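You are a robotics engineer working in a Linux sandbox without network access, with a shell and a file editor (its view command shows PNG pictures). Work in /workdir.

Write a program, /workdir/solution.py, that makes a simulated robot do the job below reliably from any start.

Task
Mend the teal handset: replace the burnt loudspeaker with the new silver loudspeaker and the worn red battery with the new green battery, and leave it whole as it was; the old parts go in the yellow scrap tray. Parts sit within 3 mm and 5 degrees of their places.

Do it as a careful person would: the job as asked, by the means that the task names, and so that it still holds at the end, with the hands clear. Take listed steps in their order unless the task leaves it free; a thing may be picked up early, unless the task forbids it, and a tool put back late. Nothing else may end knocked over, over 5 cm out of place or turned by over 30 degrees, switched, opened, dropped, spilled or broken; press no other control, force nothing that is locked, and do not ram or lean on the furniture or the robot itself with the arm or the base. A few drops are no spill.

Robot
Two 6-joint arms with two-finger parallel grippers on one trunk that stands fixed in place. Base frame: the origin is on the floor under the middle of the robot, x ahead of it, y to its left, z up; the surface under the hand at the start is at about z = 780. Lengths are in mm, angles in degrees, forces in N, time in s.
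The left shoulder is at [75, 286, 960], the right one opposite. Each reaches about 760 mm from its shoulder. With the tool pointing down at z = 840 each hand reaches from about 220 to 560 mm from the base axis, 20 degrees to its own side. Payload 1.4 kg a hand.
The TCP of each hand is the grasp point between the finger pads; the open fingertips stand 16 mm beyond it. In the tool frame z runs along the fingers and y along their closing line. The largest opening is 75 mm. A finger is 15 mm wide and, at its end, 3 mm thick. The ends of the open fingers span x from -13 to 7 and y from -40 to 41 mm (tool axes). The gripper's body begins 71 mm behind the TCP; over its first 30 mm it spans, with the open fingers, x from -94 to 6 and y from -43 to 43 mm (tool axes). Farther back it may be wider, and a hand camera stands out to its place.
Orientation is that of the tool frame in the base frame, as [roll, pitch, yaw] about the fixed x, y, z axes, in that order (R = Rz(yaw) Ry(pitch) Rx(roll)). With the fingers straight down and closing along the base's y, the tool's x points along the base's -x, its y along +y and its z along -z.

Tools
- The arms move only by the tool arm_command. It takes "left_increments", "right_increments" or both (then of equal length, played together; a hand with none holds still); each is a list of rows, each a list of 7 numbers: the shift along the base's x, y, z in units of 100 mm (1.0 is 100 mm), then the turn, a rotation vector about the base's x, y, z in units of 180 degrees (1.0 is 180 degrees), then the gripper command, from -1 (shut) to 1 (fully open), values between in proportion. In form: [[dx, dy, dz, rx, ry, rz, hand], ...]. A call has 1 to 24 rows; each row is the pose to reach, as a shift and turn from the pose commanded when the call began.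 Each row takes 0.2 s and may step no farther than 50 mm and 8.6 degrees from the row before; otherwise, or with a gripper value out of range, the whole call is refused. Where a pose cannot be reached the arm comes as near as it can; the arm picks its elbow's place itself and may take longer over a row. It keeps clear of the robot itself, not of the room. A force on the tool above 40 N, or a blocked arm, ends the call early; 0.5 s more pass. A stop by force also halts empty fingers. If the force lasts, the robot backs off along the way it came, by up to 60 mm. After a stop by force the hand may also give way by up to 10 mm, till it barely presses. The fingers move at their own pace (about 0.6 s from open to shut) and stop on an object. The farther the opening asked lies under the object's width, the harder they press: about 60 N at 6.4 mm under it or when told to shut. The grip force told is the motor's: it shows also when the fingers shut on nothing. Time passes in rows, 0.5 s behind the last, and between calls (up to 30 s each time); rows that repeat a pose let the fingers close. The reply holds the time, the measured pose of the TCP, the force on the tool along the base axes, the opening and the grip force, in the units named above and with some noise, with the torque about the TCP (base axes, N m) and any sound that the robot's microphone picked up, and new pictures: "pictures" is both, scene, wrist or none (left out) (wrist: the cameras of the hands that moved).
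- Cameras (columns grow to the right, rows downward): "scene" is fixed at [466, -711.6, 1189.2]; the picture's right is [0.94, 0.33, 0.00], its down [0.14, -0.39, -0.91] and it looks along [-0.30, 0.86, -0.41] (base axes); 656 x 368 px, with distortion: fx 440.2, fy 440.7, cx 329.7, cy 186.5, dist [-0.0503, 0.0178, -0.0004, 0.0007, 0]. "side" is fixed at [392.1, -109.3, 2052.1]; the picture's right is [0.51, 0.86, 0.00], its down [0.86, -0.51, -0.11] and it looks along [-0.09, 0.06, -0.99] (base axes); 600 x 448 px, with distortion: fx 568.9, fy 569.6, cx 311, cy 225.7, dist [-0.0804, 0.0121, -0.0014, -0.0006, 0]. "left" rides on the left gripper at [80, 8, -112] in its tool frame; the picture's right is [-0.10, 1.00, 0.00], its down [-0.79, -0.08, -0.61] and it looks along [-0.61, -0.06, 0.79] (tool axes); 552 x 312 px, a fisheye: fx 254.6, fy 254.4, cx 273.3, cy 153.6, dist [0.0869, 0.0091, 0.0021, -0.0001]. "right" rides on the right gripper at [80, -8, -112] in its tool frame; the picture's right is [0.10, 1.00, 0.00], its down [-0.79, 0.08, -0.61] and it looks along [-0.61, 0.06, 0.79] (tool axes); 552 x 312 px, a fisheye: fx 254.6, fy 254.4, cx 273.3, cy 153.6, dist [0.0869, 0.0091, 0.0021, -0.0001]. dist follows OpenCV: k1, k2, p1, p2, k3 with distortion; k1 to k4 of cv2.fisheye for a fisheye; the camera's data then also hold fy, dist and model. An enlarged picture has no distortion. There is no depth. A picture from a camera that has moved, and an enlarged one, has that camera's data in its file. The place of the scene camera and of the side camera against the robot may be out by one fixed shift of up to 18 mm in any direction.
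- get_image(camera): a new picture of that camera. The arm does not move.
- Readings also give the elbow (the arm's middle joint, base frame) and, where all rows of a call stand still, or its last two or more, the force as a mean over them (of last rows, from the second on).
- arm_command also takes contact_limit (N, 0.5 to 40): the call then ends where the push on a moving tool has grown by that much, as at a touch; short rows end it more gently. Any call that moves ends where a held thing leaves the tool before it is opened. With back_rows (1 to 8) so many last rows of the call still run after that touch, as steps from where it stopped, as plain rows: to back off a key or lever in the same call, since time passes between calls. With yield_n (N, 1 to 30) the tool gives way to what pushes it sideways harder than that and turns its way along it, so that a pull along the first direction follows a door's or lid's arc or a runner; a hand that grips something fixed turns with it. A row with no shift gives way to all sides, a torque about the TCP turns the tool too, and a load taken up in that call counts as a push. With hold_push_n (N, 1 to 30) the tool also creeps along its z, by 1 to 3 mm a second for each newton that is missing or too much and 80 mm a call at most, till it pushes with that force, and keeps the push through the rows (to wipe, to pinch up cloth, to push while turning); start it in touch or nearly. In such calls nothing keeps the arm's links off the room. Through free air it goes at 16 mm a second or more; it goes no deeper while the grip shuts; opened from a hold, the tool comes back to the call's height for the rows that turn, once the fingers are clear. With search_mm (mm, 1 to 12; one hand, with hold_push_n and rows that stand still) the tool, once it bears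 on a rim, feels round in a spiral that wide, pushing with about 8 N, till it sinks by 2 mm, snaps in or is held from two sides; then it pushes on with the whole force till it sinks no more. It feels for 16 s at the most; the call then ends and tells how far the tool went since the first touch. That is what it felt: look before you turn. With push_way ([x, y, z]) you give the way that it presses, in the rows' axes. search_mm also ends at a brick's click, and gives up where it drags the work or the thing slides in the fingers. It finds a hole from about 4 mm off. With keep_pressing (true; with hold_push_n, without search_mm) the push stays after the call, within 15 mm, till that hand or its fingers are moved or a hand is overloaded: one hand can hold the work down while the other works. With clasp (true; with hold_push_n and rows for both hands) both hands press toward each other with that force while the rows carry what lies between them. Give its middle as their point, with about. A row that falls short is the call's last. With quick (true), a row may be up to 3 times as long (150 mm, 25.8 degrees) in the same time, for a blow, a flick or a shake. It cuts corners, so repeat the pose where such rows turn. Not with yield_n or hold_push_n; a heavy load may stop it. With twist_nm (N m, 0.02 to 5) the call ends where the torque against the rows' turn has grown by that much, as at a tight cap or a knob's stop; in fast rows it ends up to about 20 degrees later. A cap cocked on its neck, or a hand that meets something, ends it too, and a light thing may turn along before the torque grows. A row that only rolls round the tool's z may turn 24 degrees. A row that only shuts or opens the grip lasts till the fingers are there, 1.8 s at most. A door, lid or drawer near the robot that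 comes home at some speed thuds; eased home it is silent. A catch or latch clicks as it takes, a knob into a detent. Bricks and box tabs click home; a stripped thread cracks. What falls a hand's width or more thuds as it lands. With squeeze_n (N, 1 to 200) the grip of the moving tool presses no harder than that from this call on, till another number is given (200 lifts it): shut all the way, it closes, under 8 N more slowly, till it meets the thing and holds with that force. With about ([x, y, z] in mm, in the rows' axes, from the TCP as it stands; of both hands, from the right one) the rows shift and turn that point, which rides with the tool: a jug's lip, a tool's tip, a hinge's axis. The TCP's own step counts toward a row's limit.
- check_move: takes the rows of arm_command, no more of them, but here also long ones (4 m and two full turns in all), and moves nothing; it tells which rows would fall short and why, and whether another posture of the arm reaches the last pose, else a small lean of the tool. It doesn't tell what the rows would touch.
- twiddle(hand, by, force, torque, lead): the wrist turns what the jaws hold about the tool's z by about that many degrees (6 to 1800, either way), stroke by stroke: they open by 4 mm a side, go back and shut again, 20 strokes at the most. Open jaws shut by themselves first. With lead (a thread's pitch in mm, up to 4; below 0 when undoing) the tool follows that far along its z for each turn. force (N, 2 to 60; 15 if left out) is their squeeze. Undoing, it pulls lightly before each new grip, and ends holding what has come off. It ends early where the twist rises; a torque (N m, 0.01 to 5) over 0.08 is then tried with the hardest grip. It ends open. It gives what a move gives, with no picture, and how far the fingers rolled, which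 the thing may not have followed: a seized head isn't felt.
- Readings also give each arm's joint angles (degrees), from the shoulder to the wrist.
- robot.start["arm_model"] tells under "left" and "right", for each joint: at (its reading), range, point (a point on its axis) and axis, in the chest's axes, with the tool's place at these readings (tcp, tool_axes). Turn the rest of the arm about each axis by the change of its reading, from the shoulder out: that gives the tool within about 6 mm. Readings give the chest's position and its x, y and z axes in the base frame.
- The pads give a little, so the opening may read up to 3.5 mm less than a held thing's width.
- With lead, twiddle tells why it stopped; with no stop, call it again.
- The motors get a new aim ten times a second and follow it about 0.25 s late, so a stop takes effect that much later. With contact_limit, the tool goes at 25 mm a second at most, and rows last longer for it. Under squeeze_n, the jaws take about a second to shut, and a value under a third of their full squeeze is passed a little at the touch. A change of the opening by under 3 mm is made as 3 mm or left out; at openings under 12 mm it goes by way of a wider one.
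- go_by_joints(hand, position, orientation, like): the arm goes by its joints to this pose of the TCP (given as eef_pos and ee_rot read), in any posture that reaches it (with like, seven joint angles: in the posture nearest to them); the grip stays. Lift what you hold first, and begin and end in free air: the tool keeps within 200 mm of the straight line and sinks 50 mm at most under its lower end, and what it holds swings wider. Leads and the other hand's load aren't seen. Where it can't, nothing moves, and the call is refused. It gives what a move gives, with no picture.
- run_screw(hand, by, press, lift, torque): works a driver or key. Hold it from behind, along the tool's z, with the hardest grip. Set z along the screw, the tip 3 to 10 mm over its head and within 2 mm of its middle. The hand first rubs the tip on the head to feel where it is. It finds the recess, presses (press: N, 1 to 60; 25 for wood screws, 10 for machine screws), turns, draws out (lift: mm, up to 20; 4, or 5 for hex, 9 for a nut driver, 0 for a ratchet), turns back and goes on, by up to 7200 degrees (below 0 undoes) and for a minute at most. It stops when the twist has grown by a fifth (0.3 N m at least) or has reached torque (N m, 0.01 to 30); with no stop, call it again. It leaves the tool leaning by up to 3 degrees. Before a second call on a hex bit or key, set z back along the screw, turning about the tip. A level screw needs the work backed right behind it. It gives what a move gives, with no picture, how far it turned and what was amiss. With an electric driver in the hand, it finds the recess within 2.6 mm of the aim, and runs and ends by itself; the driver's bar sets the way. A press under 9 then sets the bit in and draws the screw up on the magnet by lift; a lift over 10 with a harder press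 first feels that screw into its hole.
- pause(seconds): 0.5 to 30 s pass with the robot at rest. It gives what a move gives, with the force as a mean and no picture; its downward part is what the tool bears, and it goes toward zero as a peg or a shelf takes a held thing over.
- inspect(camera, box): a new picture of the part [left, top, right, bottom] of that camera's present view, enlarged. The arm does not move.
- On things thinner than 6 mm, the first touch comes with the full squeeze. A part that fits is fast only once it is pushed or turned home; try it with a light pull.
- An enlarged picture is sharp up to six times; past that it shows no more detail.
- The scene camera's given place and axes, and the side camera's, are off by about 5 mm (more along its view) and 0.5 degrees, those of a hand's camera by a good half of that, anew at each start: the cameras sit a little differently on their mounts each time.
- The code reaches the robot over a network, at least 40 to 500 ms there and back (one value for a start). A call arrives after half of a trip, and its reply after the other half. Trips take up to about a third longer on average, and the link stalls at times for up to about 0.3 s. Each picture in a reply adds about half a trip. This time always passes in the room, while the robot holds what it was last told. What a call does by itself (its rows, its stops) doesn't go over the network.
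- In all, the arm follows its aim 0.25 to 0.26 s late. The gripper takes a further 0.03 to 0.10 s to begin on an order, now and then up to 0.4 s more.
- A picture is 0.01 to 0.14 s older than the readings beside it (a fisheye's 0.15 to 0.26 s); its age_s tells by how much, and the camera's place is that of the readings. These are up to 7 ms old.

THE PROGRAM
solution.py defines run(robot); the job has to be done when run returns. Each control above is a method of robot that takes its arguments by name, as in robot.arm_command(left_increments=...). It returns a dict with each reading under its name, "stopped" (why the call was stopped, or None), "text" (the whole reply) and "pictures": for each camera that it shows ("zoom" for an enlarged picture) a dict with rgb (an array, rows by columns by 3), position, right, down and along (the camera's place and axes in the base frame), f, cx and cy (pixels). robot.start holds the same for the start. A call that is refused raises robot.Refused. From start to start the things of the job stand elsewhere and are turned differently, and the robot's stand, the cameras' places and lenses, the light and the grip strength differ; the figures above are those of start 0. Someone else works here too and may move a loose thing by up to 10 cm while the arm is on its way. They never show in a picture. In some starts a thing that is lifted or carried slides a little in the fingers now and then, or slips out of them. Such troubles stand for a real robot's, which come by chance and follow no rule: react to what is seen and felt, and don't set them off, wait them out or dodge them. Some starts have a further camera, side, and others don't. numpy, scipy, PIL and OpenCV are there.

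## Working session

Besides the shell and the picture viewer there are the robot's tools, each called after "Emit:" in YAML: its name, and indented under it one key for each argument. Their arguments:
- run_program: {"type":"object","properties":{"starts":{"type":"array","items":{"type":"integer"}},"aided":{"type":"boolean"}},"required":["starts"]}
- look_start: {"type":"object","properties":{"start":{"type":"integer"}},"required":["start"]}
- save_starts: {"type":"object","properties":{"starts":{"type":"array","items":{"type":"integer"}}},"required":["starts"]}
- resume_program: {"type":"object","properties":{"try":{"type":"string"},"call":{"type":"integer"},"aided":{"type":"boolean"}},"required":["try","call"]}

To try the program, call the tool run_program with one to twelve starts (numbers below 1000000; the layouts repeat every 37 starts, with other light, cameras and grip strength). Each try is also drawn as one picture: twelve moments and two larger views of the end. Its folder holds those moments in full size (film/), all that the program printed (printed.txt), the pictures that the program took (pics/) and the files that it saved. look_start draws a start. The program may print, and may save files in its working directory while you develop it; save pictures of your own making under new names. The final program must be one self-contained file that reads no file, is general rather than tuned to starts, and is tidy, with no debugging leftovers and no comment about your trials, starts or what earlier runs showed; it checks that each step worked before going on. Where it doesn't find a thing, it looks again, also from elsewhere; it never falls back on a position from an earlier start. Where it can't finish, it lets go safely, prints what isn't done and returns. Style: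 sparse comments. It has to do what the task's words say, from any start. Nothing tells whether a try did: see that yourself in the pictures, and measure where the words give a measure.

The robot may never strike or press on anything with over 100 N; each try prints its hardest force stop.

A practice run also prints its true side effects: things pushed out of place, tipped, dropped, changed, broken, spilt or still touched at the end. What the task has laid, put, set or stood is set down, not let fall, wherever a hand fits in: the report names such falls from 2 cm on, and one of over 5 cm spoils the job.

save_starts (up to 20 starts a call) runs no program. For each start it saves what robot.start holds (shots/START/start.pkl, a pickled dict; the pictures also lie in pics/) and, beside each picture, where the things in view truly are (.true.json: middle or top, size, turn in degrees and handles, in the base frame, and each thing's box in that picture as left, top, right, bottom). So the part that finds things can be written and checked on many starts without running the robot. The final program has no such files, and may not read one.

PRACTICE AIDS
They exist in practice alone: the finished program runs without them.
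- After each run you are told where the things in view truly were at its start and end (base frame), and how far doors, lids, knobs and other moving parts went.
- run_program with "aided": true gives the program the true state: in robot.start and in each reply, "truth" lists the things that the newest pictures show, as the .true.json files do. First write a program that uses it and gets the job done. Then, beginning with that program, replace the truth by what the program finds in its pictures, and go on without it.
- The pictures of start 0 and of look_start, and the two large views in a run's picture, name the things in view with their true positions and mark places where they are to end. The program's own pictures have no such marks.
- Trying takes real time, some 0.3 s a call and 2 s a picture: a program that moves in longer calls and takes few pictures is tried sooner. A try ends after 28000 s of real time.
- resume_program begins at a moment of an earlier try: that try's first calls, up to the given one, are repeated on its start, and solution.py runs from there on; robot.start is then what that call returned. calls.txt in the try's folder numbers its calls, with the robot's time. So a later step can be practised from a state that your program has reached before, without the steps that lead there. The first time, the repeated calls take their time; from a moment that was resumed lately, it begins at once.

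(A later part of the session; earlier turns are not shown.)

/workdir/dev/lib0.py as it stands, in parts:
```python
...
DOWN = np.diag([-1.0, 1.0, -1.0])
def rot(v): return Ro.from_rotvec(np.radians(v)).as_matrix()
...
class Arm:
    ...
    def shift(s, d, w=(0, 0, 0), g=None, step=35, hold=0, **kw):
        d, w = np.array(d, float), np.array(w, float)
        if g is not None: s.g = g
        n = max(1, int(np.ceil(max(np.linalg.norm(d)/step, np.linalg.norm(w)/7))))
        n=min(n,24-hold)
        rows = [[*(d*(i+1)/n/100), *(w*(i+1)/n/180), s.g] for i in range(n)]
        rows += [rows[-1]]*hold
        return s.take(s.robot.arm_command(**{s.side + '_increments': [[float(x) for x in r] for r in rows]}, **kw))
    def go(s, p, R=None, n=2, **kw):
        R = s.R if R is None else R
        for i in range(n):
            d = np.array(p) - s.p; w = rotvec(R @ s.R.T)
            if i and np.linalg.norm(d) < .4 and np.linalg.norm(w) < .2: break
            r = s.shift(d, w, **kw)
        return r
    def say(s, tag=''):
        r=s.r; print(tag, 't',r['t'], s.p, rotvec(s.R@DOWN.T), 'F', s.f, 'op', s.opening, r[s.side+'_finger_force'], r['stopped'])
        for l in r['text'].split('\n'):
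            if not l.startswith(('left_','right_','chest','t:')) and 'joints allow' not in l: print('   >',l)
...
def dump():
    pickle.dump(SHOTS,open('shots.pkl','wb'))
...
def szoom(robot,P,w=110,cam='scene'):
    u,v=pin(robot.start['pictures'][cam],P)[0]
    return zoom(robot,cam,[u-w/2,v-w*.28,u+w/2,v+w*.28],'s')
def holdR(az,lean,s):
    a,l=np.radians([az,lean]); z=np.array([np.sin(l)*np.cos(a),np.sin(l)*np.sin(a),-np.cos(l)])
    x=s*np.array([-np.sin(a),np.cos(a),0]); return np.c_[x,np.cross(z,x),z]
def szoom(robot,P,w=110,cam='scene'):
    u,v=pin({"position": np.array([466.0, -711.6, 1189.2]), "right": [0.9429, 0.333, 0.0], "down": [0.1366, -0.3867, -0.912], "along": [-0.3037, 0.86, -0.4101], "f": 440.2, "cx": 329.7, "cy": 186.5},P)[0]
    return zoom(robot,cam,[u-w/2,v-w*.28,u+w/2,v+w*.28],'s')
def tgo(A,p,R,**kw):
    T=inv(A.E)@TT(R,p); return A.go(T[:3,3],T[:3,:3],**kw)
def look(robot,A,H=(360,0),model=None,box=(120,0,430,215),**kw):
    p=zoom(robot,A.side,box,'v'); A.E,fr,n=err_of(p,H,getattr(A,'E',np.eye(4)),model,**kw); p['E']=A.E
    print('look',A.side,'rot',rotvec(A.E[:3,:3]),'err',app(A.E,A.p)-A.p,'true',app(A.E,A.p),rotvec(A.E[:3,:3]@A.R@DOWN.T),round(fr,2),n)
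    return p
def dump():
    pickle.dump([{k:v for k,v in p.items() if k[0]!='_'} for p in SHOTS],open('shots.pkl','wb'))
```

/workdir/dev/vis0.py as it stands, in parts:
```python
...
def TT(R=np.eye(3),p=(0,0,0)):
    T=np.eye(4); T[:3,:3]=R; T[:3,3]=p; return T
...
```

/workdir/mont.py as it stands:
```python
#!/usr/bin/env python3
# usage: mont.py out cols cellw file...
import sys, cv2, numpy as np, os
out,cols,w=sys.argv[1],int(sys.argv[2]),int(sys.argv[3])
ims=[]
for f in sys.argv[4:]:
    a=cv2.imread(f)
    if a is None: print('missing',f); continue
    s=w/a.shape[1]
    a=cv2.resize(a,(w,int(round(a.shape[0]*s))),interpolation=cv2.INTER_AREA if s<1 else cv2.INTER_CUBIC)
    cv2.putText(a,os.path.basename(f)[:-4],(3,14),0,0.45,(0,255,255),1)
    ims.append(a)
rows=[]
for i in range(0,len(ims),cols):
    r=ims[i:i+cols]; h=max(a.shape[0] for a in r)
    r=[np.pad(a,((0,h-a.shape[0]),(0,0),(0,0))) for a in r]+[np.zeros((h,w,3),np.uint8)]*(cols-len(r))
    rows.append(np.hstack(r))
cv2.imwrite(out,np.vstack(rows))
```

```bash
cd /workdir; cat > dev/e5.py <<'E'
def run(robot):
    L,A=Arm(robot,'left'),Arm(robot,'right')
    L.E=TT(rot([-1.82,-1.67,-.47])); L.E[:3,3]=L.p+[-3,-12.76,-4.64]-L.E[:3,:3]@L.p
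    A.E=TT(rot([1,-1.5,.3])); A.E[:3,3]=np.array([330,0,810])+[-1,3.5,-1]-A.E[:3,:3]@[330,0,810]
    tip=np.array([324,0,792.]); Rh=holdR(20,45,-1); t=tip-16*Rh[:,2]
    A.go([310,-240,900],n=1); A.go([320,-200,870],Rh,n=1); tgo(A,t+[-10,-10,30],Rh,n=1); A.say('pre')
    look(robot,A); tgo(A,t+[0,0,8],Rh,n=1); look(robot,A)
    A.shift([0,0,0],hold=10,hold_push_n=25,push_way=[0,0,-1],keep_pressing=True); A.say('press')
    szoom(robot,[340,0,830],160); look(robot,A)
    tgo(L,[360,0,822.5],rot([0,0,-90])@DOWN,n=1); look(robot,L)
    L.shift([0,0,0],g=-1,hold=3); L.say('shut')
    for i in range(12):
        L.shift([0,0,3],step=1); L.say('up'); print('     ',L.r['right_eef_pos'],L.r['right_wrist_force'],L.r['left_wrist_torque'])
    szoom(robot,[360,0,810]); look(robot,A)
    dump()
E
cat dev/vis0.py dev/lib0.py dev/e5.py > solution.py
```

```text
(no output)
```

Emit:
resume_program:
  try: "010_start0"
  call: 16

```text
start 0: the program ran to its end; ended at 47 s after 26 calls; force stops 0; side effects: phone vice is still touched; teal phone is still touched; teal cover is still touched; picture: runs/013_start0/film.png
truly, at the start (base frame, mm): silver loudspeaker middle [360.0, -188.0, 797.0], turned -60.0 degrees; green battery middle [389.0, -238.0, 797.0], turned -60.0 degrees; teal handset middle [360.0, 0.0, 797.0], turned -90.0 degrees; inner frame middle [360.0, 0.0, 805.0], turned -90.0 degrees; teal cover middle [360.0, 0.0, 809.0], turned -90.0 degrees; yellow scrap tray top [355.0, 190.0, 784.0], turned -90.0 degrees; steel phone holder middle [360.0, 0.0, 789.0], turned -90.0 degrees; spares block middle [373.0, -222.0, 787.0], turned -60.0 degrees; yellow scrap tray middle [355.0, 190.0, 790.0], turned -90.0 degrees; speaker board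 middle [475.0, 0.0, 781.0], turned -90.0 degrees; soldering iron middle [515.0, 126.0, 811.0], turned 0.0 degrees; iron rest middle [515.0, 135.0, 800.0], turned -90.0 degrees; brass wool middle [625.0, 100.0, 794.0]; brass wool pot middle [625.0, 100.0, 795.0], turned -90.0 degrees; yellow cloth middle [661.0, -234.0, 783.0], its own corners [[580.0, -162.0, 787.0], [590.0, -309.0, 783.0], [737.0, -304.0, 784.0], [724.0, -161.0, 783.0]], 100% lying open; spare battery middle [672.0, -75.0, 782.0], turned 94.0 degrees
truly, at the end (base frame, mm): silver loudspeaker middle [360.0, -188.0, 797.0], turned -60.0 degrees; green battery middle [389.0, -238.0, 797.0], turned -60.0 degrees; teal handset middle [362.0, 0.0, 797.0], turned -90.0 degrees; inner frame middle [362.0, 0.0, 805.0], turned -90.0 degrees; teal cover middle [362.0, -1.0, 842.0], turned -90.0 degrees; worn red battery middle [362.0, -9.0, 806.0], turned -90.0 degrees; yellow scrap tray top [355.0, 190.0, 784.0], turned -90.0 degrees; steel phone holder middle [362.0, 0.0, 789.0], turned -90.0 degrees; speaker board middle [475.0, 0.0, 781.0], turned -90.0 degrees; yellow scrap tray middle [355.0, 190.0, 790.0], turned -90.0 degrees; soldering iron middle [515.0, 126.0, 811.0], turned 0.0 degrees; iron rest middle [515.0, 135.0, 800.0], turned -90.0 degrees; spares block middle [373.0, -222.0, 787.0], turned -60.0 degrees; brass wool middle [625.0, 100.0, 794.0]; brass wool pot middle [625.0, 100.0, 795.0], turned -90.0 degrees; new speaker middle [675.0, -15.0, 782.0], turned -90.0 degrees
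7.38 819.52] [-30.36 -43.71 103.43] 0.53 106
press t 29.0 [326.2  -5.7 797.5] [-35.93 -45.87  99.04] F [-23.6  -5.7  27.9] op 0.0 42.3 None
look right rot [ 0.91 -2.22  0.54] err [-23.82   2.9   15.31] true [302.38  -2.8  812.81] [-37.17 -48.41  98.64] 0.67 115
look left rot [-1.47 -1.67 -0.73] err [ -3.52 -13.33  -4.92] true [359.78   0.47 821.68] [  0.46   0.21 -90.09] 0.98 241
shut t 32.0 [362.7  13.6 827.2] [  0.06   2.9  -89.25] F [-0.6  1.1  0.1] op 53.8 59.6 None
up t 33.2 [362.6  13.1 827.8] [  0.06   3.06 -89.25] F [-3.1  4.4 -4.2] op 53.8 59.9 None
      [326.5, -5.6, 797.6] [-20.3, -4.4, 25.3] [-0.13, -0.31, -0.01]
up t 34.4 [362.3  13.2 828.6] [  0.06   3.06 -89.25] F [-0.7  2.5 -7.5] op 53.8 60.0 None
      [326.5, -5.6, 797.6] [-21.5, -4.1, 25.4] [-0.05, -0.3, -0.05]
up t 35.7 [363.3  12.8 833.3] [  0.14   2.82 -89.26] F [ 0.9 -0.4 -1.3] op 53.8 59.7 None
   > heard: pop
      [327.3, -5.7, 797.0] [-22.7, -6.2, 27.6] [-0.03, -0.04, -0.02]
up t 37.0 [363.4  12.5 837.7] [  0.14   2.67 -89.26] F [-0.3 -0.4 -0.3] op 53.9 60.3 None
      [327.3, -5.7, 797.0] [-21.1, -5.2, 25.8] [0.01, -0.02, -0.01]
up t 38.2 [364.3  11.6 841.9] [  0.14   2.51 -89.27] F [-1.3  0.9  0. ] op 53.9 59.9 None
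      [327.3, -5.7, 797.0] [-21.1, -4.9, 26.0] [0.0, 0.0, 0.01]
up t 39.4 [363.7  11.6 844.1] [  0.14   2.67 -89.26] F [-0.8  1.1 -1.1] op 53.8 59.9 None
      [327.3, -5.7, 797.0] [-21.1, -5.0, 25.9] [0.0, -0.05, 0.01]
up t 40.6 [363.3  12.  847. ] [  0.14   2.67 -89.36] F [ 1.8 -1.8 -1. ] op 53.8 59.6 None
      [327.3, -5.7, 797.0] [-21.1, -3.5, 26.0] [-0.03, -0.06, -0.01]
up t 41.9 [363.4  12.7 850.2] [  0.14   2.67 -89.26] F [ 1.1 -1.1 -0.7] op 53.8 60.0 None
      [327.3, -5.7, 797.0] [-21.0, -4.6, 25.9] [0.01, -0.02, -0.04]
up t 43.1 [363.1  11.9 853.4] [  0.14   2.67 -89.36] F [ 0.2  0.6 -1.3] op 53.8 60.1 None
      [327.3, -5.7, 797.0] [-21.2, -4.3, 25.3] [-0.01, -0.01, -0.03]
up t 44.3 [363.6  12.3 855.9] [  0.14   2.82 -89.26] F [ 0.8  1.  -1. ] op 53.8 60.3 None
      [327.3, -5.7, 797.0] [-21.9, -4.0, 26.1] [-0.02, -0.03, 0.02]
up t 45.6 [363.2  12.5 858.3] [  0.14   2.67 -89.26] F [-1.1 -0.4 -0.7] op 53.1 55.6 None
      [327.4, -5.7, 797.0] [-21.0, -4.6, 25.6] [0.01, 0.01, -0.01]
up t 46.8 [363.4  12.5 861.2] [  0.14   2.82 -89.26] F [ 1.  -0.2 -0.5] op 53.1 55.6 None
      [327.4, -5.7, 797.0] [-20.1, -3.5, 26.0] [0.01, -0.02, 0.0]
look right rot [-3.1  -4.03  0.18] err [ 1.56  8.26 -6.15] true [327.76   2.56 791.35] [-41.66 -46.19  99.92] 0.43 66
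```

```bash
cd /workdir; cat > dev/e6.py <<'E'
def run(robot):
    L,A=Arm(robot,'left'),Arm(robot,'right')
    L.E=TT(rot([-1.82,-1.67,-.47])); L.E[:3,3]=L.p+[-3,-12.76,-4.64]-L.E[:3,:3]@L.p
    A.go([280,-300,950],n=1)
    tgo(L,[360,0,822.5],rot([0,0,-90])@DOWN,n=1); look(robot,L)
    L.shift([0,0,0],g=-1,hold=3); L.say('shut'); look(robot,L)
    for i in range(16):
        L.shift([0,0,1.5],step=1); L.say('up')
        if 'pop' in L.r['text']: break
    szoom(robot,[360,0,810])
    dump()
E
cat dev/vis0.py dev/lib0.py dev/e6.py > solution.py
```

```text
(no output)
```

Emit:
resume_program:
  try: "010_start0"
  call: 16

```text
start 0: the program ran to its end; ended at 40 s after 22 calls; force stops 0; side effects: teal cover is still touched; picture: runs/014_start0/film.png
truly, at the start (base frame, mm): silver loudspeaker middle [360.0, -188.0, 797.0], turned -60.0 degrees; green battery middle [389.0, -238.0, 797.0], turned -60.0 degrees; teal handset middle [360.0, 0.0, 797.0], turned -90.0 degrees; inner frame middle [360.0, 0.0, 805.0], turned -90.0 degrees; teal cover middle [360.0, 0.0, 809.0], turned -90.0 degrees; yellow scrap tray top [355.0, 190.0, 784.0], turned -90.0 degrees; steel phone holder middle [360.0, 0.0, 789.0], turned -90.0 degrees; spares block middle [373.0, -222.0, 787.0], turned -60.0 degrees; yellow scrap tray middle [355.0, 190.0, 790.0], turned -90.0 degrees; speaker board middle [475.0, 0.0, 781.0], turned -90.0 degrees; soldering iron middle [515.0, 126.0, 811.0], turned 0.0 degrees; iron rest middle [515.0, 135.0, 800.0], turned -90.0 degrees; brass wool middle [625.0, 100.0, 794.0]; brass wool pot middle [625.0, 100.0, 795.0], turned -90.0 degrees; yellow cloth middle [661.0, -234.0, 783.0], its own corners [[580.0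, -162.0, 787.0], [590.0, -309.0, 783.0], [737.0, -304.0, 784.0], [724.0, -161.0, 783.0]], 100% lying open; spare battery middle [672.0, -75.0, 782.0], turned 94.0 degrees
truly, at the end (base frame, mm): silver loudspeaker middle [360.0, -188.0, 797.0], turned -60.0 degrees; green battery middle [389.0, -238.0, 797.0], turned -60.0 degrees; teal handset middle [362.0, -6.0, 805.0], turned -90.0 degrees; inner frame middle [362.0, -6.0, 814.0], turned -90.0 degrees; teal cover middle [362.0, -6.0, 817.0], turned -90.0 degrees; yellow scrap tray top [355.0, 190.0, 784.0], turned -90.0 degrees; steel phone holder middle [362.0, -7.0, 798.0], turned -90.0 degrees; speaker board middle [475.0, 0.0, 781.0], turned -90.0 degrees; yellow scrap tray middle [355.0, 190.0, 790.0], turned -90.0 degrees; spares block middle [373.0, -222.0, 787.0], turned -60.0 degrees; iron rest middle [515.0, 135.0, 800.0], turned -90.0 degrees; soldering iron middle [515.0, 126.0, 811.0], turned 0.0 degrees; brass wool middle [625.0, 100.0, 794.0]; brass wool pot middle [625.0, 100.0, 795.0], turned -90.0 degrees; new speaker middle [675.0, -15.0, 782.0], turned -90.0 degrees; spare battery middle [672.0, -75.0, 782.0], turned 94.0 degrees
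look left rot [-1.75 -1.71 -0.47] err [ -2.84 -12.62  -5.11] true [359.96   0.68 820.69] [  0.13   0.26 -90.13] 1.0 243
shut t 22.9 [361.3  12.6 826.8] [ -0.25   3.06 -89.45] F [-0.8  0.7  0.8] op 53.9 60.1 None
look left rot [-1.68 -1.57 -0.44] err [ -3.31 -12.98  -4.98] true [357.99  -0.38 821.82] [ -0.34   0.51 -89.91] 1.0 199
up t 24.1 [361.1  12.6 827.1] [ -0.17   2.98 -89.45] F [ 2.9 -1.8 -0.9] op 53.9 60.2 None
up t 25.1 [360.9  12.4 827.7] [ -0.17   3.14 -89.55] F [-3.2  5.2 -6.6] op 53.9 60.0 None
up t 26.1 [360.8  12.4 827.9] [ -0.17   3.14 -89.55] F [-3.1  6.3 -7.8] op 53.9 59.9 None
up t 27.2 [361.2  12.6 828.1] [ -0.25   3.21 -89.44] F [ -2.9   4.1 -10.5] op 53.9 60.2 None
up t 28.2 [361.4  12.1 828.5] [ -0.41   3.21 -89.44] F [ -3.6   5.3 -11.3] op 53.9 59.4 None
up t 29.2 [361.1  12.  828.9] [ -0.41   3.21 -89.44] F [ -1.2   2.4 -11.9] op 53.9 59.7 None
up t 30.2 [361.4  11.8 829.1] [ -0.48   3.14 -89.45] F [ -3.    3.9 -14.8] op 53.9 58.9 None
up t 31.2 [361.9   9.4 830. ] [ -0.87   2.74 -89.46] F [ -1.4   2.5 -14.3] op 53.9 60.1 None
up t 32.2 [362.2   8.3 830.9] [ -0.95   2.51 -89.47] F [  0.6   0.9 -15.4] op 53.9 60.3 None
up t 33.3 [363.1   7.6 831.7] [ -0.95   2.35 -89.47] F [ -1.9   1.4 -16.1] op 53.9 60.2 None
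up t 34.3 [362.6   8.5 831.5] [ -0.95   2.51 -89.47] F [ -2.9   3.9 -16.5] op 53.9 59.4 None
up t 35.5 [362.5   7.9 833.3] [ -0.95   2.51 -89.47] F [  1.7  -0.7 -16.3] op 53.9 60.0 None
up t 36.5 [362.7   8.1 834.2] [ -0.95   2.51 -89.47] F [  0.1  -0.3 -17. ] op 53.9 59.7 None
up t 37.5 [362.7   7.6 836.3] [ -0.95   2.51 -89.47] F [ -0.2  -0.1 -17. ] op 53.9 59.8 None
up t 38.5 [362.7   7.5 837.3] [ -0.95   2.51 -89.47] F [  0.1  -0.8 -16.5] op 53.9 59.8 None
up t 39.5 [362.8   7.5 838.2] [ -0.95   2.51 -89.47] F [  0.4  -0.1 -16.6] op 53.9 59.8 None
```

```bash
cd /workdir; cat > dev/e6.py <<'E'
def run(robot):
    L,A=Arm(robot,'left'),Arm(robot,'right')
    L.E=TT(rot([-1.82,-1.67,-.47])); L.E[:3,3]=L.p+[-3,-12.76,-4.64]-L.E[:3,:3]@L.p
    A.go([280,-300,950],n=1)
    tgo(L,[360,0,825.5],rot([0,0,-90])@DOWN,n=1); look(robot,L)
    L.shift([0,0,0],g=-1,hold=6,squeeze_n=35); L.say('shut'); look(robot,L)
    szoom(robot,[360,0,810],90)
    for i in range(12):
        L.shift([0,0,1.5],step=1); L.say('up'); print('    ',L.r['left_wrist_torque'])
        if 'pop' in L.r['text']: break
    szoom(robot,[360,0,810],90)
    dump()
E
cat dev/vis0.py dev/lib0.py dev/e6.py > solution.py
```

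```text
(no output)
```

Emit:
resume_program:
  try: "010_start0"
  call: 16

```text
start 0: the program ran to its end; ended at 38 s after 19 calls; force stops 0; side effects: none; picture: runs/015_start0/film.png
truly, at the start (base frame, mm): silver loudspeaker middle [360.0, -188.0, 797.0], turned -60.0 degrees; green battery middle [389.0, -238.0, 797.0], turned -60.0 degrees; teal handset middle [360.0, 0.0, 797.0], turned -90.0 degrees; inner frame middle [360.0, 0.0, 805.0], turned -90.0 degrees; teal cover middle [360.0, 0.0, 809.0], turned -90.0 degrees; yellow scrap tray top [355.0, 190.0, 784.0], turned -90.0 degrees; steel phone holder middle [360.0, 0.0, 789.0], turned -90.0 degrees; spares block middle [373.0, -222.0, 787.0], turned -60.0 degrees; yellow scrap tray middle [355.0, 190.0, 790.0], turned -90.0 degrees; speaker board middle [475.0, 0.0, 781.0], turned -90.0 degrees; soldering iron middle [515.0, 126.0, 811.0], turned 0.0 degrees; iron rest middle [515.0, 135.0, 800.0], turned -90.0 degrees; brass wool middle [625.0, 100.0, 794.0]; brass wool pot middle [625.0, 100.0, 795.0], turned -90.0 degrees; yellow cloth middle [661.0, -234.0, 783.0], its own corners [[580.0, -162.0, 787.0], [590.0, -309.0, 783.0], [737.0, -304.0, 784.0], [724.0, -161.0, 783.0]], 100% lying open; spare battery middle [672.0, -75.0, 782.0], turned 94.0 degrees
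truly, at the end (base frame, mm): silver loudspeaker middle [360.0, -188.0, 797.0], turned -60.0 degrees; green battery middle [389.0, -238.0, 797.0], turned -60.0 degrees; teal handset middle [360.0, 0.0, 797.0], turned -90.0 degrees; inner frame middle [360.0, 0.0, 805.0], turned -90.0 degrees; teal cover middle [360.0, 0.0, 809.0], turned -90.0 degrees; yellow scrap tray top [355.0, 190.0, 784.0], turned -90.0 degrees; steel phone holder middle [360.0, 0.0, 789.0], turned -90.0 degrees; speaker board middle [475.0, 0.0, 781.0], turned -90.0 degrees; yellow scrap tray middle [355.0, 190.0, 790.0], turned -90.0 degrees; spares block middle [373.0, -222.0, 787.0], turned -60.0 degrees; soldering iron middle [515.0, 126.0, 811.0], turned 0.0 degrees; iron rest middle [515.0, 135.0, 800.0], turned -90.0 degrees; brass wool middle [625.0, 100.0, 794.0]; brass wool pot middle [625.0, 100.0, 795.0], turned -90.0 degrees; new speaker middle [675.0, -15.0, 782.0], turned -90.0 degrees; spare battery middle [672.0, -75.0, 782.0], turned 94.0 degrees
look left rot [-1.78 -1.7  -0.46] err [ -2.73 -12.71  -5.22] true [360.37   0.29 823.08] [  0.01   0.18 -90.13] 1.0 248
shut t 24.3 [361.4  12.8 828.8] [ -0.17   2.82 -89.26] F [ 2.3 -1.9  1. ] op 52.1 33.0 None
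look left rot [-1.67 -1.6  -0.53] err [ -3.37 -13.01  -5.27] true [358.03  -0.21 823.53] [ -0.23   0.26 -89.81] 1.0 200
up t 25.7 [361.3  12.8 829.2] [ -0.17   2.82 -89.26] F [-0.8  2.  -4.2] op 52.1 32.8 None
     [0.09, 0.03, 0.02]
up t 26.7 [361.3  12.8 829.6] [ -0.25   2.9  -89.25] F [-2.6  3.8 -6.2] op 52.1 32.6 None
     [0.02, 0.09, -0.01]
up t 28.6 [363.1  12.4 834.5] [ -0.02   2.51 -89.27] F [ 0.9 -0.2 -0.5] op 13.4 0.1 stopped in row 2 (left hand): the held thing left the tool; the commanded pose is now the measured one
   > stopped in row 2 (left hand): the held thing left the tool; the commanded pose is now the measured one
     [0.03, 0.01, 0.02]
up t 29.7 [363.5  11.9 835.2] [ -0.01   2.35 -89.27] F [-0.2  0.2  0. ] op 0.0 1.5 None
     [0.0, 0.01, 0.0]
up t 30.7 [363.3  12.7 835.6] [ -0.02   2.51 -89.17] F [ 0.6 -1.4  0.3] op 0.0 0.9 None
     [-0.01, -0.01, 0.01]
up t 31.7 [362.9  12.4 836.7] [ -0.02   2.51 -89.27] F [ 0.9 -1.2 -0.9] op 0.0 1.5 None
     [0.02, -0.02, -0.02]
up t 32.7 [363.2  12.6 838.4] [ -0.02   2.51 -89.17] F [ 0.9 -1.2  0.2] op 0.0 1.0 None
     [-0.03, -0.02, 0.04]
up t 33.7 [362.9  12.7 840.7] [  0.06   2.59 -89.16] F [-3.   2.8 -0.8] op 0.0 1.0 None
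     [-0.02, -0.04, -0.02]
up t 34.8 [363.2  11.8 842.4] [ -0.02   2.51 -89.27] F [-0.1 -0.1 -0.6] op 0.0 1.0 None
     [-0.01, 0.01, 0.02]
up t 35.8 [363.3  12.2 843.2] [ -0.02   2.51 -89.27] F [ 1.5 -1.3 -1.3] op 0.0 1.1 None
     [-0.06, -0.02, 0.02]
up t 36.8 [363.5  12.8 845.4] [  0.06   2.59 -89.16] F [-1.1  0.2 -0.5] op 0.0 1.6 None
     [0.0, -0.01, 0.01]
up t 37.8 [362.9  12.3 846.4] [ -0.02   2.51 -89.27] F [ 0.4 -1.1 -0.8] op 0.0 0.9 None
     [-0.01, 0.01, 0.01]
```

```bash
cd /workdir; ls runs/015_start0/pics runs/013_start0/pics| tr '\n' ' '; python3 mont.py pics/m1.png 2 700 $(ls runs/015_start0/pics/*_zoom.png | sed -n 3p) $(ls runs/013_start0/pics/*_zoom.png | sed -n '3p;6p;7p')
```

```text
runs/013_start0/pics: 026_zoom.json 026_zoom.png 028_zoom.json 028_zoom.png 031_zoom.json 031_zoom.png 032_zoom.json 032_zoom.png 034_zoom.json 034_zoom.png 051_zoom.json 051_zoom.png 052_zoom.json 052_zoom.png  runs/015_start0/pics: 024_zoom.json 024_zoom.png 027_zoom.json 027_zoom.png 028_zoom.json 028_zoom.png 043_zoom.json 043_zoom.png 
```

View /workdir/pics/m1.png

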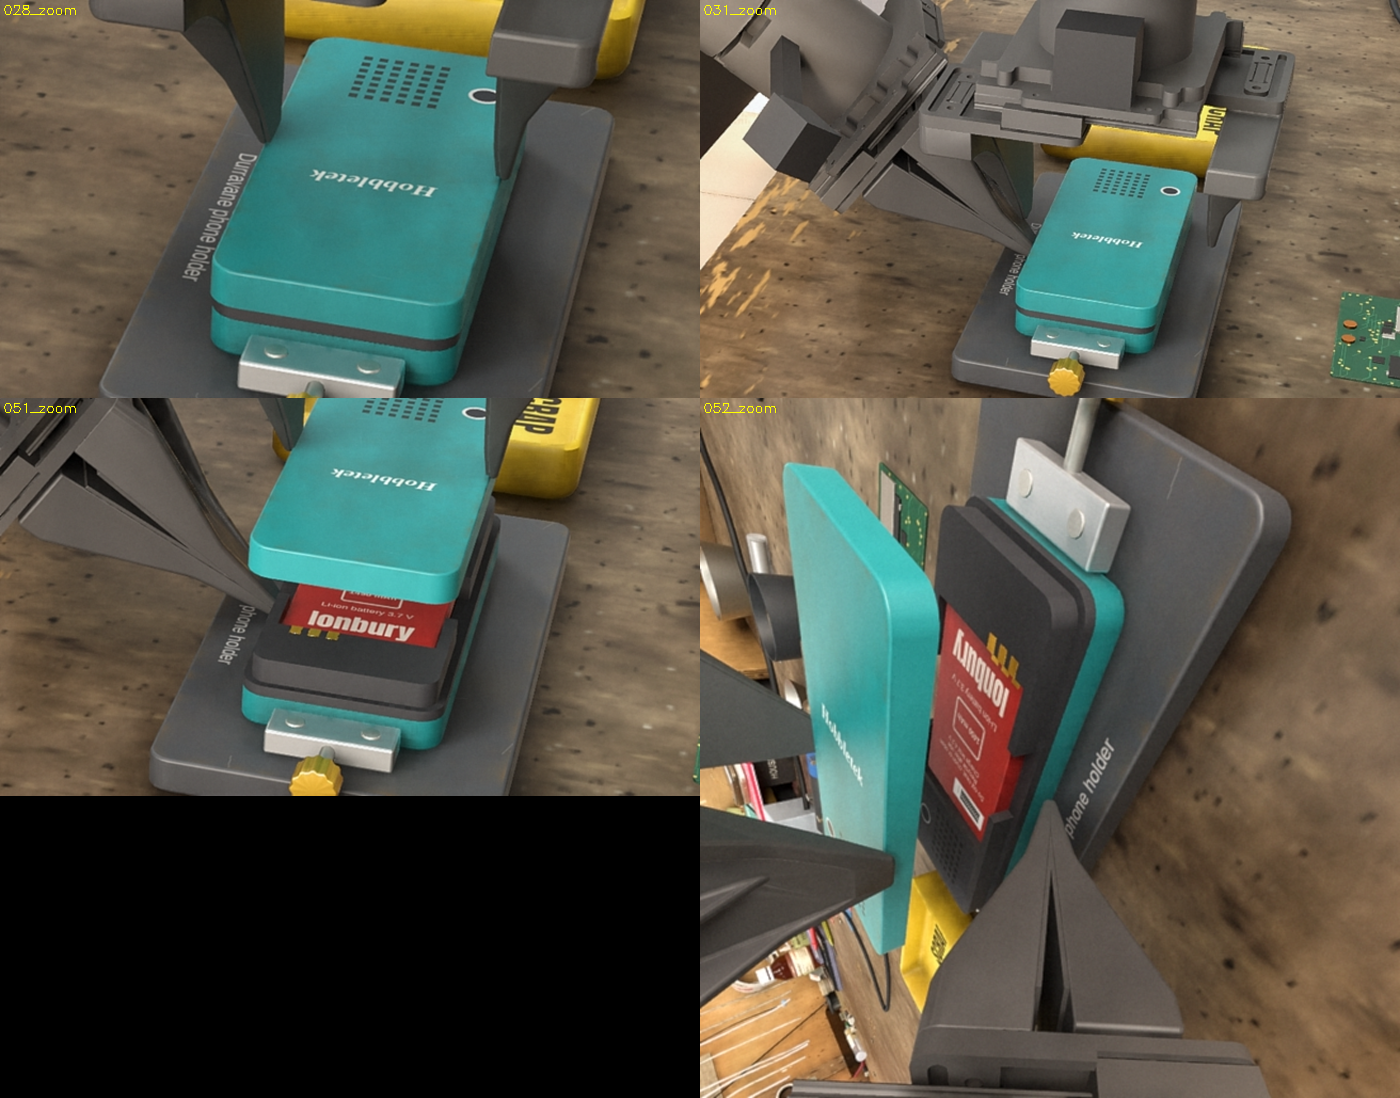

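```bash
cd /workdir; cat runs/014_start0/calls.txt | sed -n 15,26p | tr '\n' ';'; cat > dev/e6.py <<'E'
def run(robot):
    L,A=Arm(robot,'left'),Arm(robot,'right'); L.g=-1
    def s(t): L.say(t); print('    ',L.r['left_wrist_torque']); return 'pop' in L.r['text']
    L.shift([0,0,6],step=1); s('up')
    for i in range(8):
        L.shift([0,0,.5],[0,1,0]); 
        if s('roll'): break
E
cat dev/vis0.py dev/lib0.py dev/e6.py > solution.py
```

```text
15 17.5 s inspect;16 19.0 s arm_command;17 20.2 s arm_command;18 21.0 s arm_command;19 21.2 s inspect;20 22.9 s arm_command;21 23.0 s inspect;22 24.1 s arm_command;23 25.1 s arm_command;24 26.1 s arm_command;25 27.2 s arm_command;26 28.2 s arm_command;
```

Emit:
resume_program:
  try: "014_start0"
  call: 20

```text
start 0: the program ran to its end; ended at 32 s after 9 calls; force stops 0; side effects: teal cover is still touched; picture: runs/016_start0/film.png
truly, at the start (base frame, mm): silver loudspeaker middle [360.0, -188.0, 797.0], turned -60.0 degrees; green battery middle [389.0, -238.0, 797.0], turned -60.0 degrees; teal handset middle [360.0, 0.0, 797.0], turned -90.0 degrees; inner frame middle [360.0, 0.0, 805.0], turned -90.0 degrees; teal cover middle [360.0, 0.0, 809.0], turned -90.0 degrees; yellow scrap tray top [355.0, 190.0, 784.0], turned -90.0 degrees; steel phone holder middle [360.0, 0.0, 789.0], turned -90.0 degrees; spares block middle [373.0, -222.0, 787.0], turned -60.0 degrees; yellow scrap tray middle [355.0, 190.0, 790.0], turned -90.0 degrees; speaker board middle [475.0, 0.0, 781.0], turned -90.0 degrees; soldering iron middle [515.0, 126.0, 811.0], turned 0.0 degrees; iron rest middle [515.0, 135.0, 800.0], turned -90.0 degrees; brass wool middle [625.0, 100.0, 794.0];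 brass wool pot middle [625.0, 100.0, 795.0], turned -90.0 degrees; yellow cloth middle [661.0, -234.0, 783.0], its own corners [[580.0, -162.0, 787.0], [590.0, -309.0, 783.0], [737.0, -304.0, 784.0], [724.0, -161.0, 783.0]], 100% lying open; spare battery middle [672.0, -75.0, 782.0], turned 94.0 degrees
truly, at the end (base frame, mm): silver loudspeaker middle [360.0, -188.0, 797.0], turned -60.0 degrees; green battery middle [389.0, -238.0, 797.0], turned -60.0 degrees; teal handset middle [362.0, 0.0, 801.0], turned -90.0 degrees; inner frame middle [363.0, 0.0, 809.0], turned -90.0 degrees; teal cover middle [363.0, 0.0, 813.0], turned -90.0 degrees; yellow scrap tray top [355.0, 190.0, 784.0], turned -90.0 degrees; steel phone holder middle [361.0, 0.0, 794.0], turned -90.0 degrees; speaker board middle [475.0, 0.0, 781.0], turned -90.0 degrees; yellow scrap tray middle [355.0, 190.0, 790.0], turned -90.0 degrees; iron rest middle [515.0, 135.0, 800.0], turned -90.0 degrees; soldering iron middle [515.0, 126.0, 811.0], turned 0.0 degrees; spares block middle [373.0, -222.0, 787.0], turned -60.0 degrees; brass wool middle [625.0, 100.0, 794.0]; brass wool pot middle [625.0, 100.0, 795.0], turned -90.0 degrees; new speaker middle [675.0, -15.0, 782.0], turned -90.0 degrees; spare battery middle [672.0, -75.0, 782.0], turned 94.0 degrees
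up t 24.7 [361.3  12.6 828.2] [ -0.25   3.21 -89.44] F [-3.1  3.4 -9.9] op 53.9 60.2 None
     [0.11, 0.02, -0.01]
roll t 25.5 [361.8  13.  828.7] [ -0.88   3.84 -89.32] F [ -2.7   3.8 -11.1] op 53.9 60.0 None
     [0.05, -0.17, 0.01]
roll t 26.4 [362.1  12.9 829.1] [ -1.28   4.38 -89.3 ] F [ -3.1   4.6 -10.6] op 53.9 59.6 None
     [-0.08, -0.2, -0.08]
roll t 27.2 [362.2  13.  829.8] [ -2.07   5.16 -89.26] F [ -4.3   4.7 -10.2] op 53.9 60.4 None
     [0.03, -0.19, 0.01]
roll t 28.1 [363.   13.  830.3] [ -2.78   5.86 -89.12] F [-4.   4.2 -9.3] op 53.9 60.6 None
     [0.0, -0.19, -0.03]
roll t 28.9 [363.3  12.5 831.1] [ -3.41   6.48 -89.08] F [ -3.9   4.5 -10.5] op 53.9 60.3 None
     [0.01, -0.22, 0.0]
roll t 29.9 [363.8  12.6 831.6] [ -4.04   7.27 -89.13] F [-6.2  6.1 -7.4] op 53.9 59.7 None
     [-0.05, -0.32, 0.0]
roll t 30.8 [364.6  12.9 832.2] [ -4.59   7.81 -89.09] F [-3.9  5.2 -9.2] op 53.9 59.4 None
     [-0.02, -0.21, 0.05]
roll t 31.6 [365.3  12.4 833.3] [ -5.46   8.66 -88.92] F [-0.2  1.3 -7.1] op 53.9 60.0 None
     [-0.08, -0.28, -0.04]
```

```bash
cd /workdir; cat runs/013_start0/calls.txt | sed -n 15,34p | tr '\n' ';'; head -12 runs/013_start0/printed.txt; cat > dev/e6.py <<'E'
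def run(robot):
    L,A=Arm(robot,'left'),Arm(robot,'right'); L.g=-1
    def s(t): L.say(t); print('    ',L.r['left_wrist_torque'],L.r['right_wrist_force']); return 'pop' in L.r['text']
    for i in range(18):
        L.shift([0,0,1],hold=2); 
        if s('up'): break
E
cat dev/vis0.py dev/lib0.py dev/e6.py > solution.py
```

```text
15 17.5 s inspect;16 19.0 s arm_command;17 20.0 s arm_command;18 23.1 s arm_command;19 24.9 s arm_command;20 25.0 s inspect;21 25.9 s arm_command;22 26.0 s inspect;23 29.0 s arm_command;24 29.1 s inspect;25 29.3 s inspect;26 30.2 s arm_command;27 30.3 s inspect;28 32.0 s arm_command;29 33.2 s arm_command;30 34.4 s arm_command;31 35.7 s arm_command;32 37.0 s arm_command;33 38.2 s arm_command;34 39.4 s arm_command;pre t 24.9 [304.3 -16.6 835. ] [-29.12 -40.89 104.3 ] F [-0.9 -2.6  1.1] op 0.0 43.4 None
look right rot [ 1.08 -0.95  0.53] err [-2.85  5.3   3.31] true [301.45 -11.3  838.31] [-29.17 -42.69 104.18] 0.49 86
look right rot [ 1.19 -1.85  1.19] err [-18.43   3.02  11.72] true [297.27  -7.38 819.52] [-30.36 -43.71 103.43] 0.53 106
press t 29.0 [326.2  -5.7 797.5] [-35.93 -45.87  99.04] F [-23.6  -5.7  27.9] op 0.0 42.3 None
look right rot [ 0.91 -2.22  0.54] err [-23.82   2.9   15.31] true [302.38  -2.8  812.81] [-37.17 -48.41  98.64] 0.67 115
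look left rot [-1.47 -1.67 -0.73] err [ -3.52 -13.33  -4.92] true [359.78   0.47 821.68] [  0.46   0.21 -90.09] 0.98 241
shut t 32.0 [362.7  13.6 827.2] [  0.06   2.9  -89.25] F [-0.6  1.1  0.1] op 53.8 59.6 None
up t 33.2 [362.6  13.1 827.8] [  0.06   3.06 -89.25] F [-3.1  4.4 -4.2] op 53.8 59.9 None
      [326.5, -5.6, 797.6] [-20.3, -4.4, 25.3] [-0.13, -0.31, -0.01]
up t 34.4 [362.3  13.2 828.6] [  0.06   3.06 -89.25] F [-0.7  2.5 -7.5] op 53.8 60.0 None
      [326.5, -5.6, 797.6] [-21.5, -4.1, 25.4] [-0.05, -0.3, -0.05]
up t 35.7 [363.3  12.8 833.3] [  0.14   2.82 -89.26] F [ 0.9 -0.4 -1.3] op 53.8 59.7 None
```

Emit:
resume_program:
  try: "013_start0"
  call: 28

```text
start 0: the program ran to its end; ended at 44 s after 10 calls; force stops 0; side effects: phone vice is still touched; teal phone is still touched; teal cover is still touched; picture: runs/017_start0/film.png
truly, at the start (base frame, mm): silver loudspeaker middle [360.0, -188.0, 797.0], turned -60.0 degrees; green battery middle [389.0, -238.0, 797.0], turned -60.0 degrees; teal handset middle [360.0, 0.0, 797.0], turned -90.0 degrees; inner frame middle [360.0, 0.0, 805.0], turned -90.0 degrees; teal cover middle [360.0, 0.0, 809.0], turned -90.0 degrees; yellow scrap tray top [355.0, 190.0, 784.0], turned -90.0 degrees; steel phone holder middle [360.0, 0.0, 789.0], turned -90.0 degrees; spares block middle [373.0, -222.0, 787.0], turned -60.0 degrees; yellow scrap tray middle [355.0, 190.0, 790.0], turned -90.0 degrees; speaker board middle [475.0, 0.0, 781.0], turned -90.0 degrees; soldering iron middle [515.0, 126.0, 811.0], turned 0.0 degrees; iron rest middle [515.0, 135.0, 800.0], turned -90.0 degrees; brass wool middle [625.0, 100.0, 794.0]; brass wool pot middle [625.0,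 100.0, 795.0], turned -90.0 degrees; yellow cloth middle [661.0, -234.0, 783.0], its own corners [[580.0, -162.0, 787.0], [590.0, -309.0, 783.0], [737.0, -304.0, 784.0], [724.0, -161.0, 783.0]], 100% lying open; spare battery middle [672.0, -75.0, 782.0], turned 94.0 degrees
truly, at the end (base frame, mm): silver loudspeaker middle [360.0, -188.0, 797.0], turned -60.0 degrees; green battery middle [389.0, -238.0, 797.0], turned -60.0 degrees; teal handset middle [363.0, 0.0, 797.0], turned -90.0 degrees; inner frame middle [363.0, 0.0, 805.0], turned -90.0 degrees; teal cover middle [364.0, -1.0, 816.0], turned -90.0 degrees; worn red battery middle [363.0, -9.0, 806.0], turned -90.0 degrees; yellow scrap tray top [355.0, 190.0, 784.0], turned -90.0 degrees; steel phone holder middle [363.0, 0.0, 789.0], turned -90.0 degrees; speaker board middle [475.0, 0.0, 781.0], turned -90.0 degrees; yellow scrap tray middle [355.0, 190.0, 790.0], turned -90.0 degrees; soldering iron middle [515.0, 126.0, 811.0], turned 0.0 degrees; iron rest middle [515.0, 135.0, 800.0], turned -90.0 degrees; spares block middle [373.0, -222.0, 787.0], turned -60.0 degrees; brass wool middle [625.0, 100.0, 794.0]; brass wool pot middle [625.0, 100.0, 795.0], turned -90.0 degrees; new speaker middle [675.0, -15.0, 782.0], turned -90.0 degrees
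up t 33.2 [362.6  13.6 827. ] [  0.06   2.9  -89.25] F [-1.   1.5  0.2] op 53.8 59.9 None
     [-0.03, -0.05, 0.0] [-22.1, -4.1, 26.3]
up t 34.4 [362.9  13.8 827.3] [  0.14   2.98 -89.15] F [-3.3  3.8 -3.6] op 53.8 60.0 None
     [-0.05, -0.15, 0.03] [-22.0, -5.4, 25.6]
up t 35.7 [362.7  13.7 827.5] [  0.14   2.98 -89.25] F [-1.4  2.1 -3.7] op 53.8 59.8 None
     [-0.07, -0.16, 0.03] [-21.9, -3.6, 27.1]
up t 37.0 [362.6  13.3 828. ] [  0.06   3.06 -89.25] F [-2.8  2.9 -5.8] op 53.8 59.5 None
     [-0.01, -0.16, -0.03] [-21.4, -4.4, 26.3]
up t 38.2 [362.6  13.3 828.3] [  0.06   3.06 -89.25] F [-2.7  3.1 -7.1] op 53.8 59.3 None
     [0.09, -0.16, 0.0] [-20.5, -4.2, 24.4]
up t 39.4 [363.2  13.2 828.1] [  0.06   2.9  -89.15] F [-1.6  4.2 -8.6] op 53.8 60.0 None
     [0.12, -0.01, 0.05] [-22.5, -5.3, 27.5]
up t 40.6 [363.5  13.1 828.4] [  0.14   2.82 -89.16] F [ -1.3   5.8 -11.3] op 53.8 60.2 None
     [0.18, -0.01, 0.04] [-19.8, -3.8, 27.0]
up t 41.9 [363.8  13.  829. ] [  0.21   2.9  -89.15] F [ -1.7   4.1 -11. ] op 53.8 59.5 None
     [0.1, -0.12, 0.07] [-18.1, -4.3, 25.5]
up t 43.1 [363.8  13.  829. ] [  0.21   2.9  -89.15] F [ -1.    4.4 -11.6] op 53.8 59.4 None
     [0.09, -0.07, 0.08] [-18.5, -4.1, 24.3]
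up t 44.3 [364.3  12.2 835.6] [  0.22   2.59 -89.16] F [ 0.5  0.3 -1.4] op 53.1 56.2 None
   > heard: pop
     [0.01, -0.05, 0.02] [-20.7, -4.8, 25.9]
```

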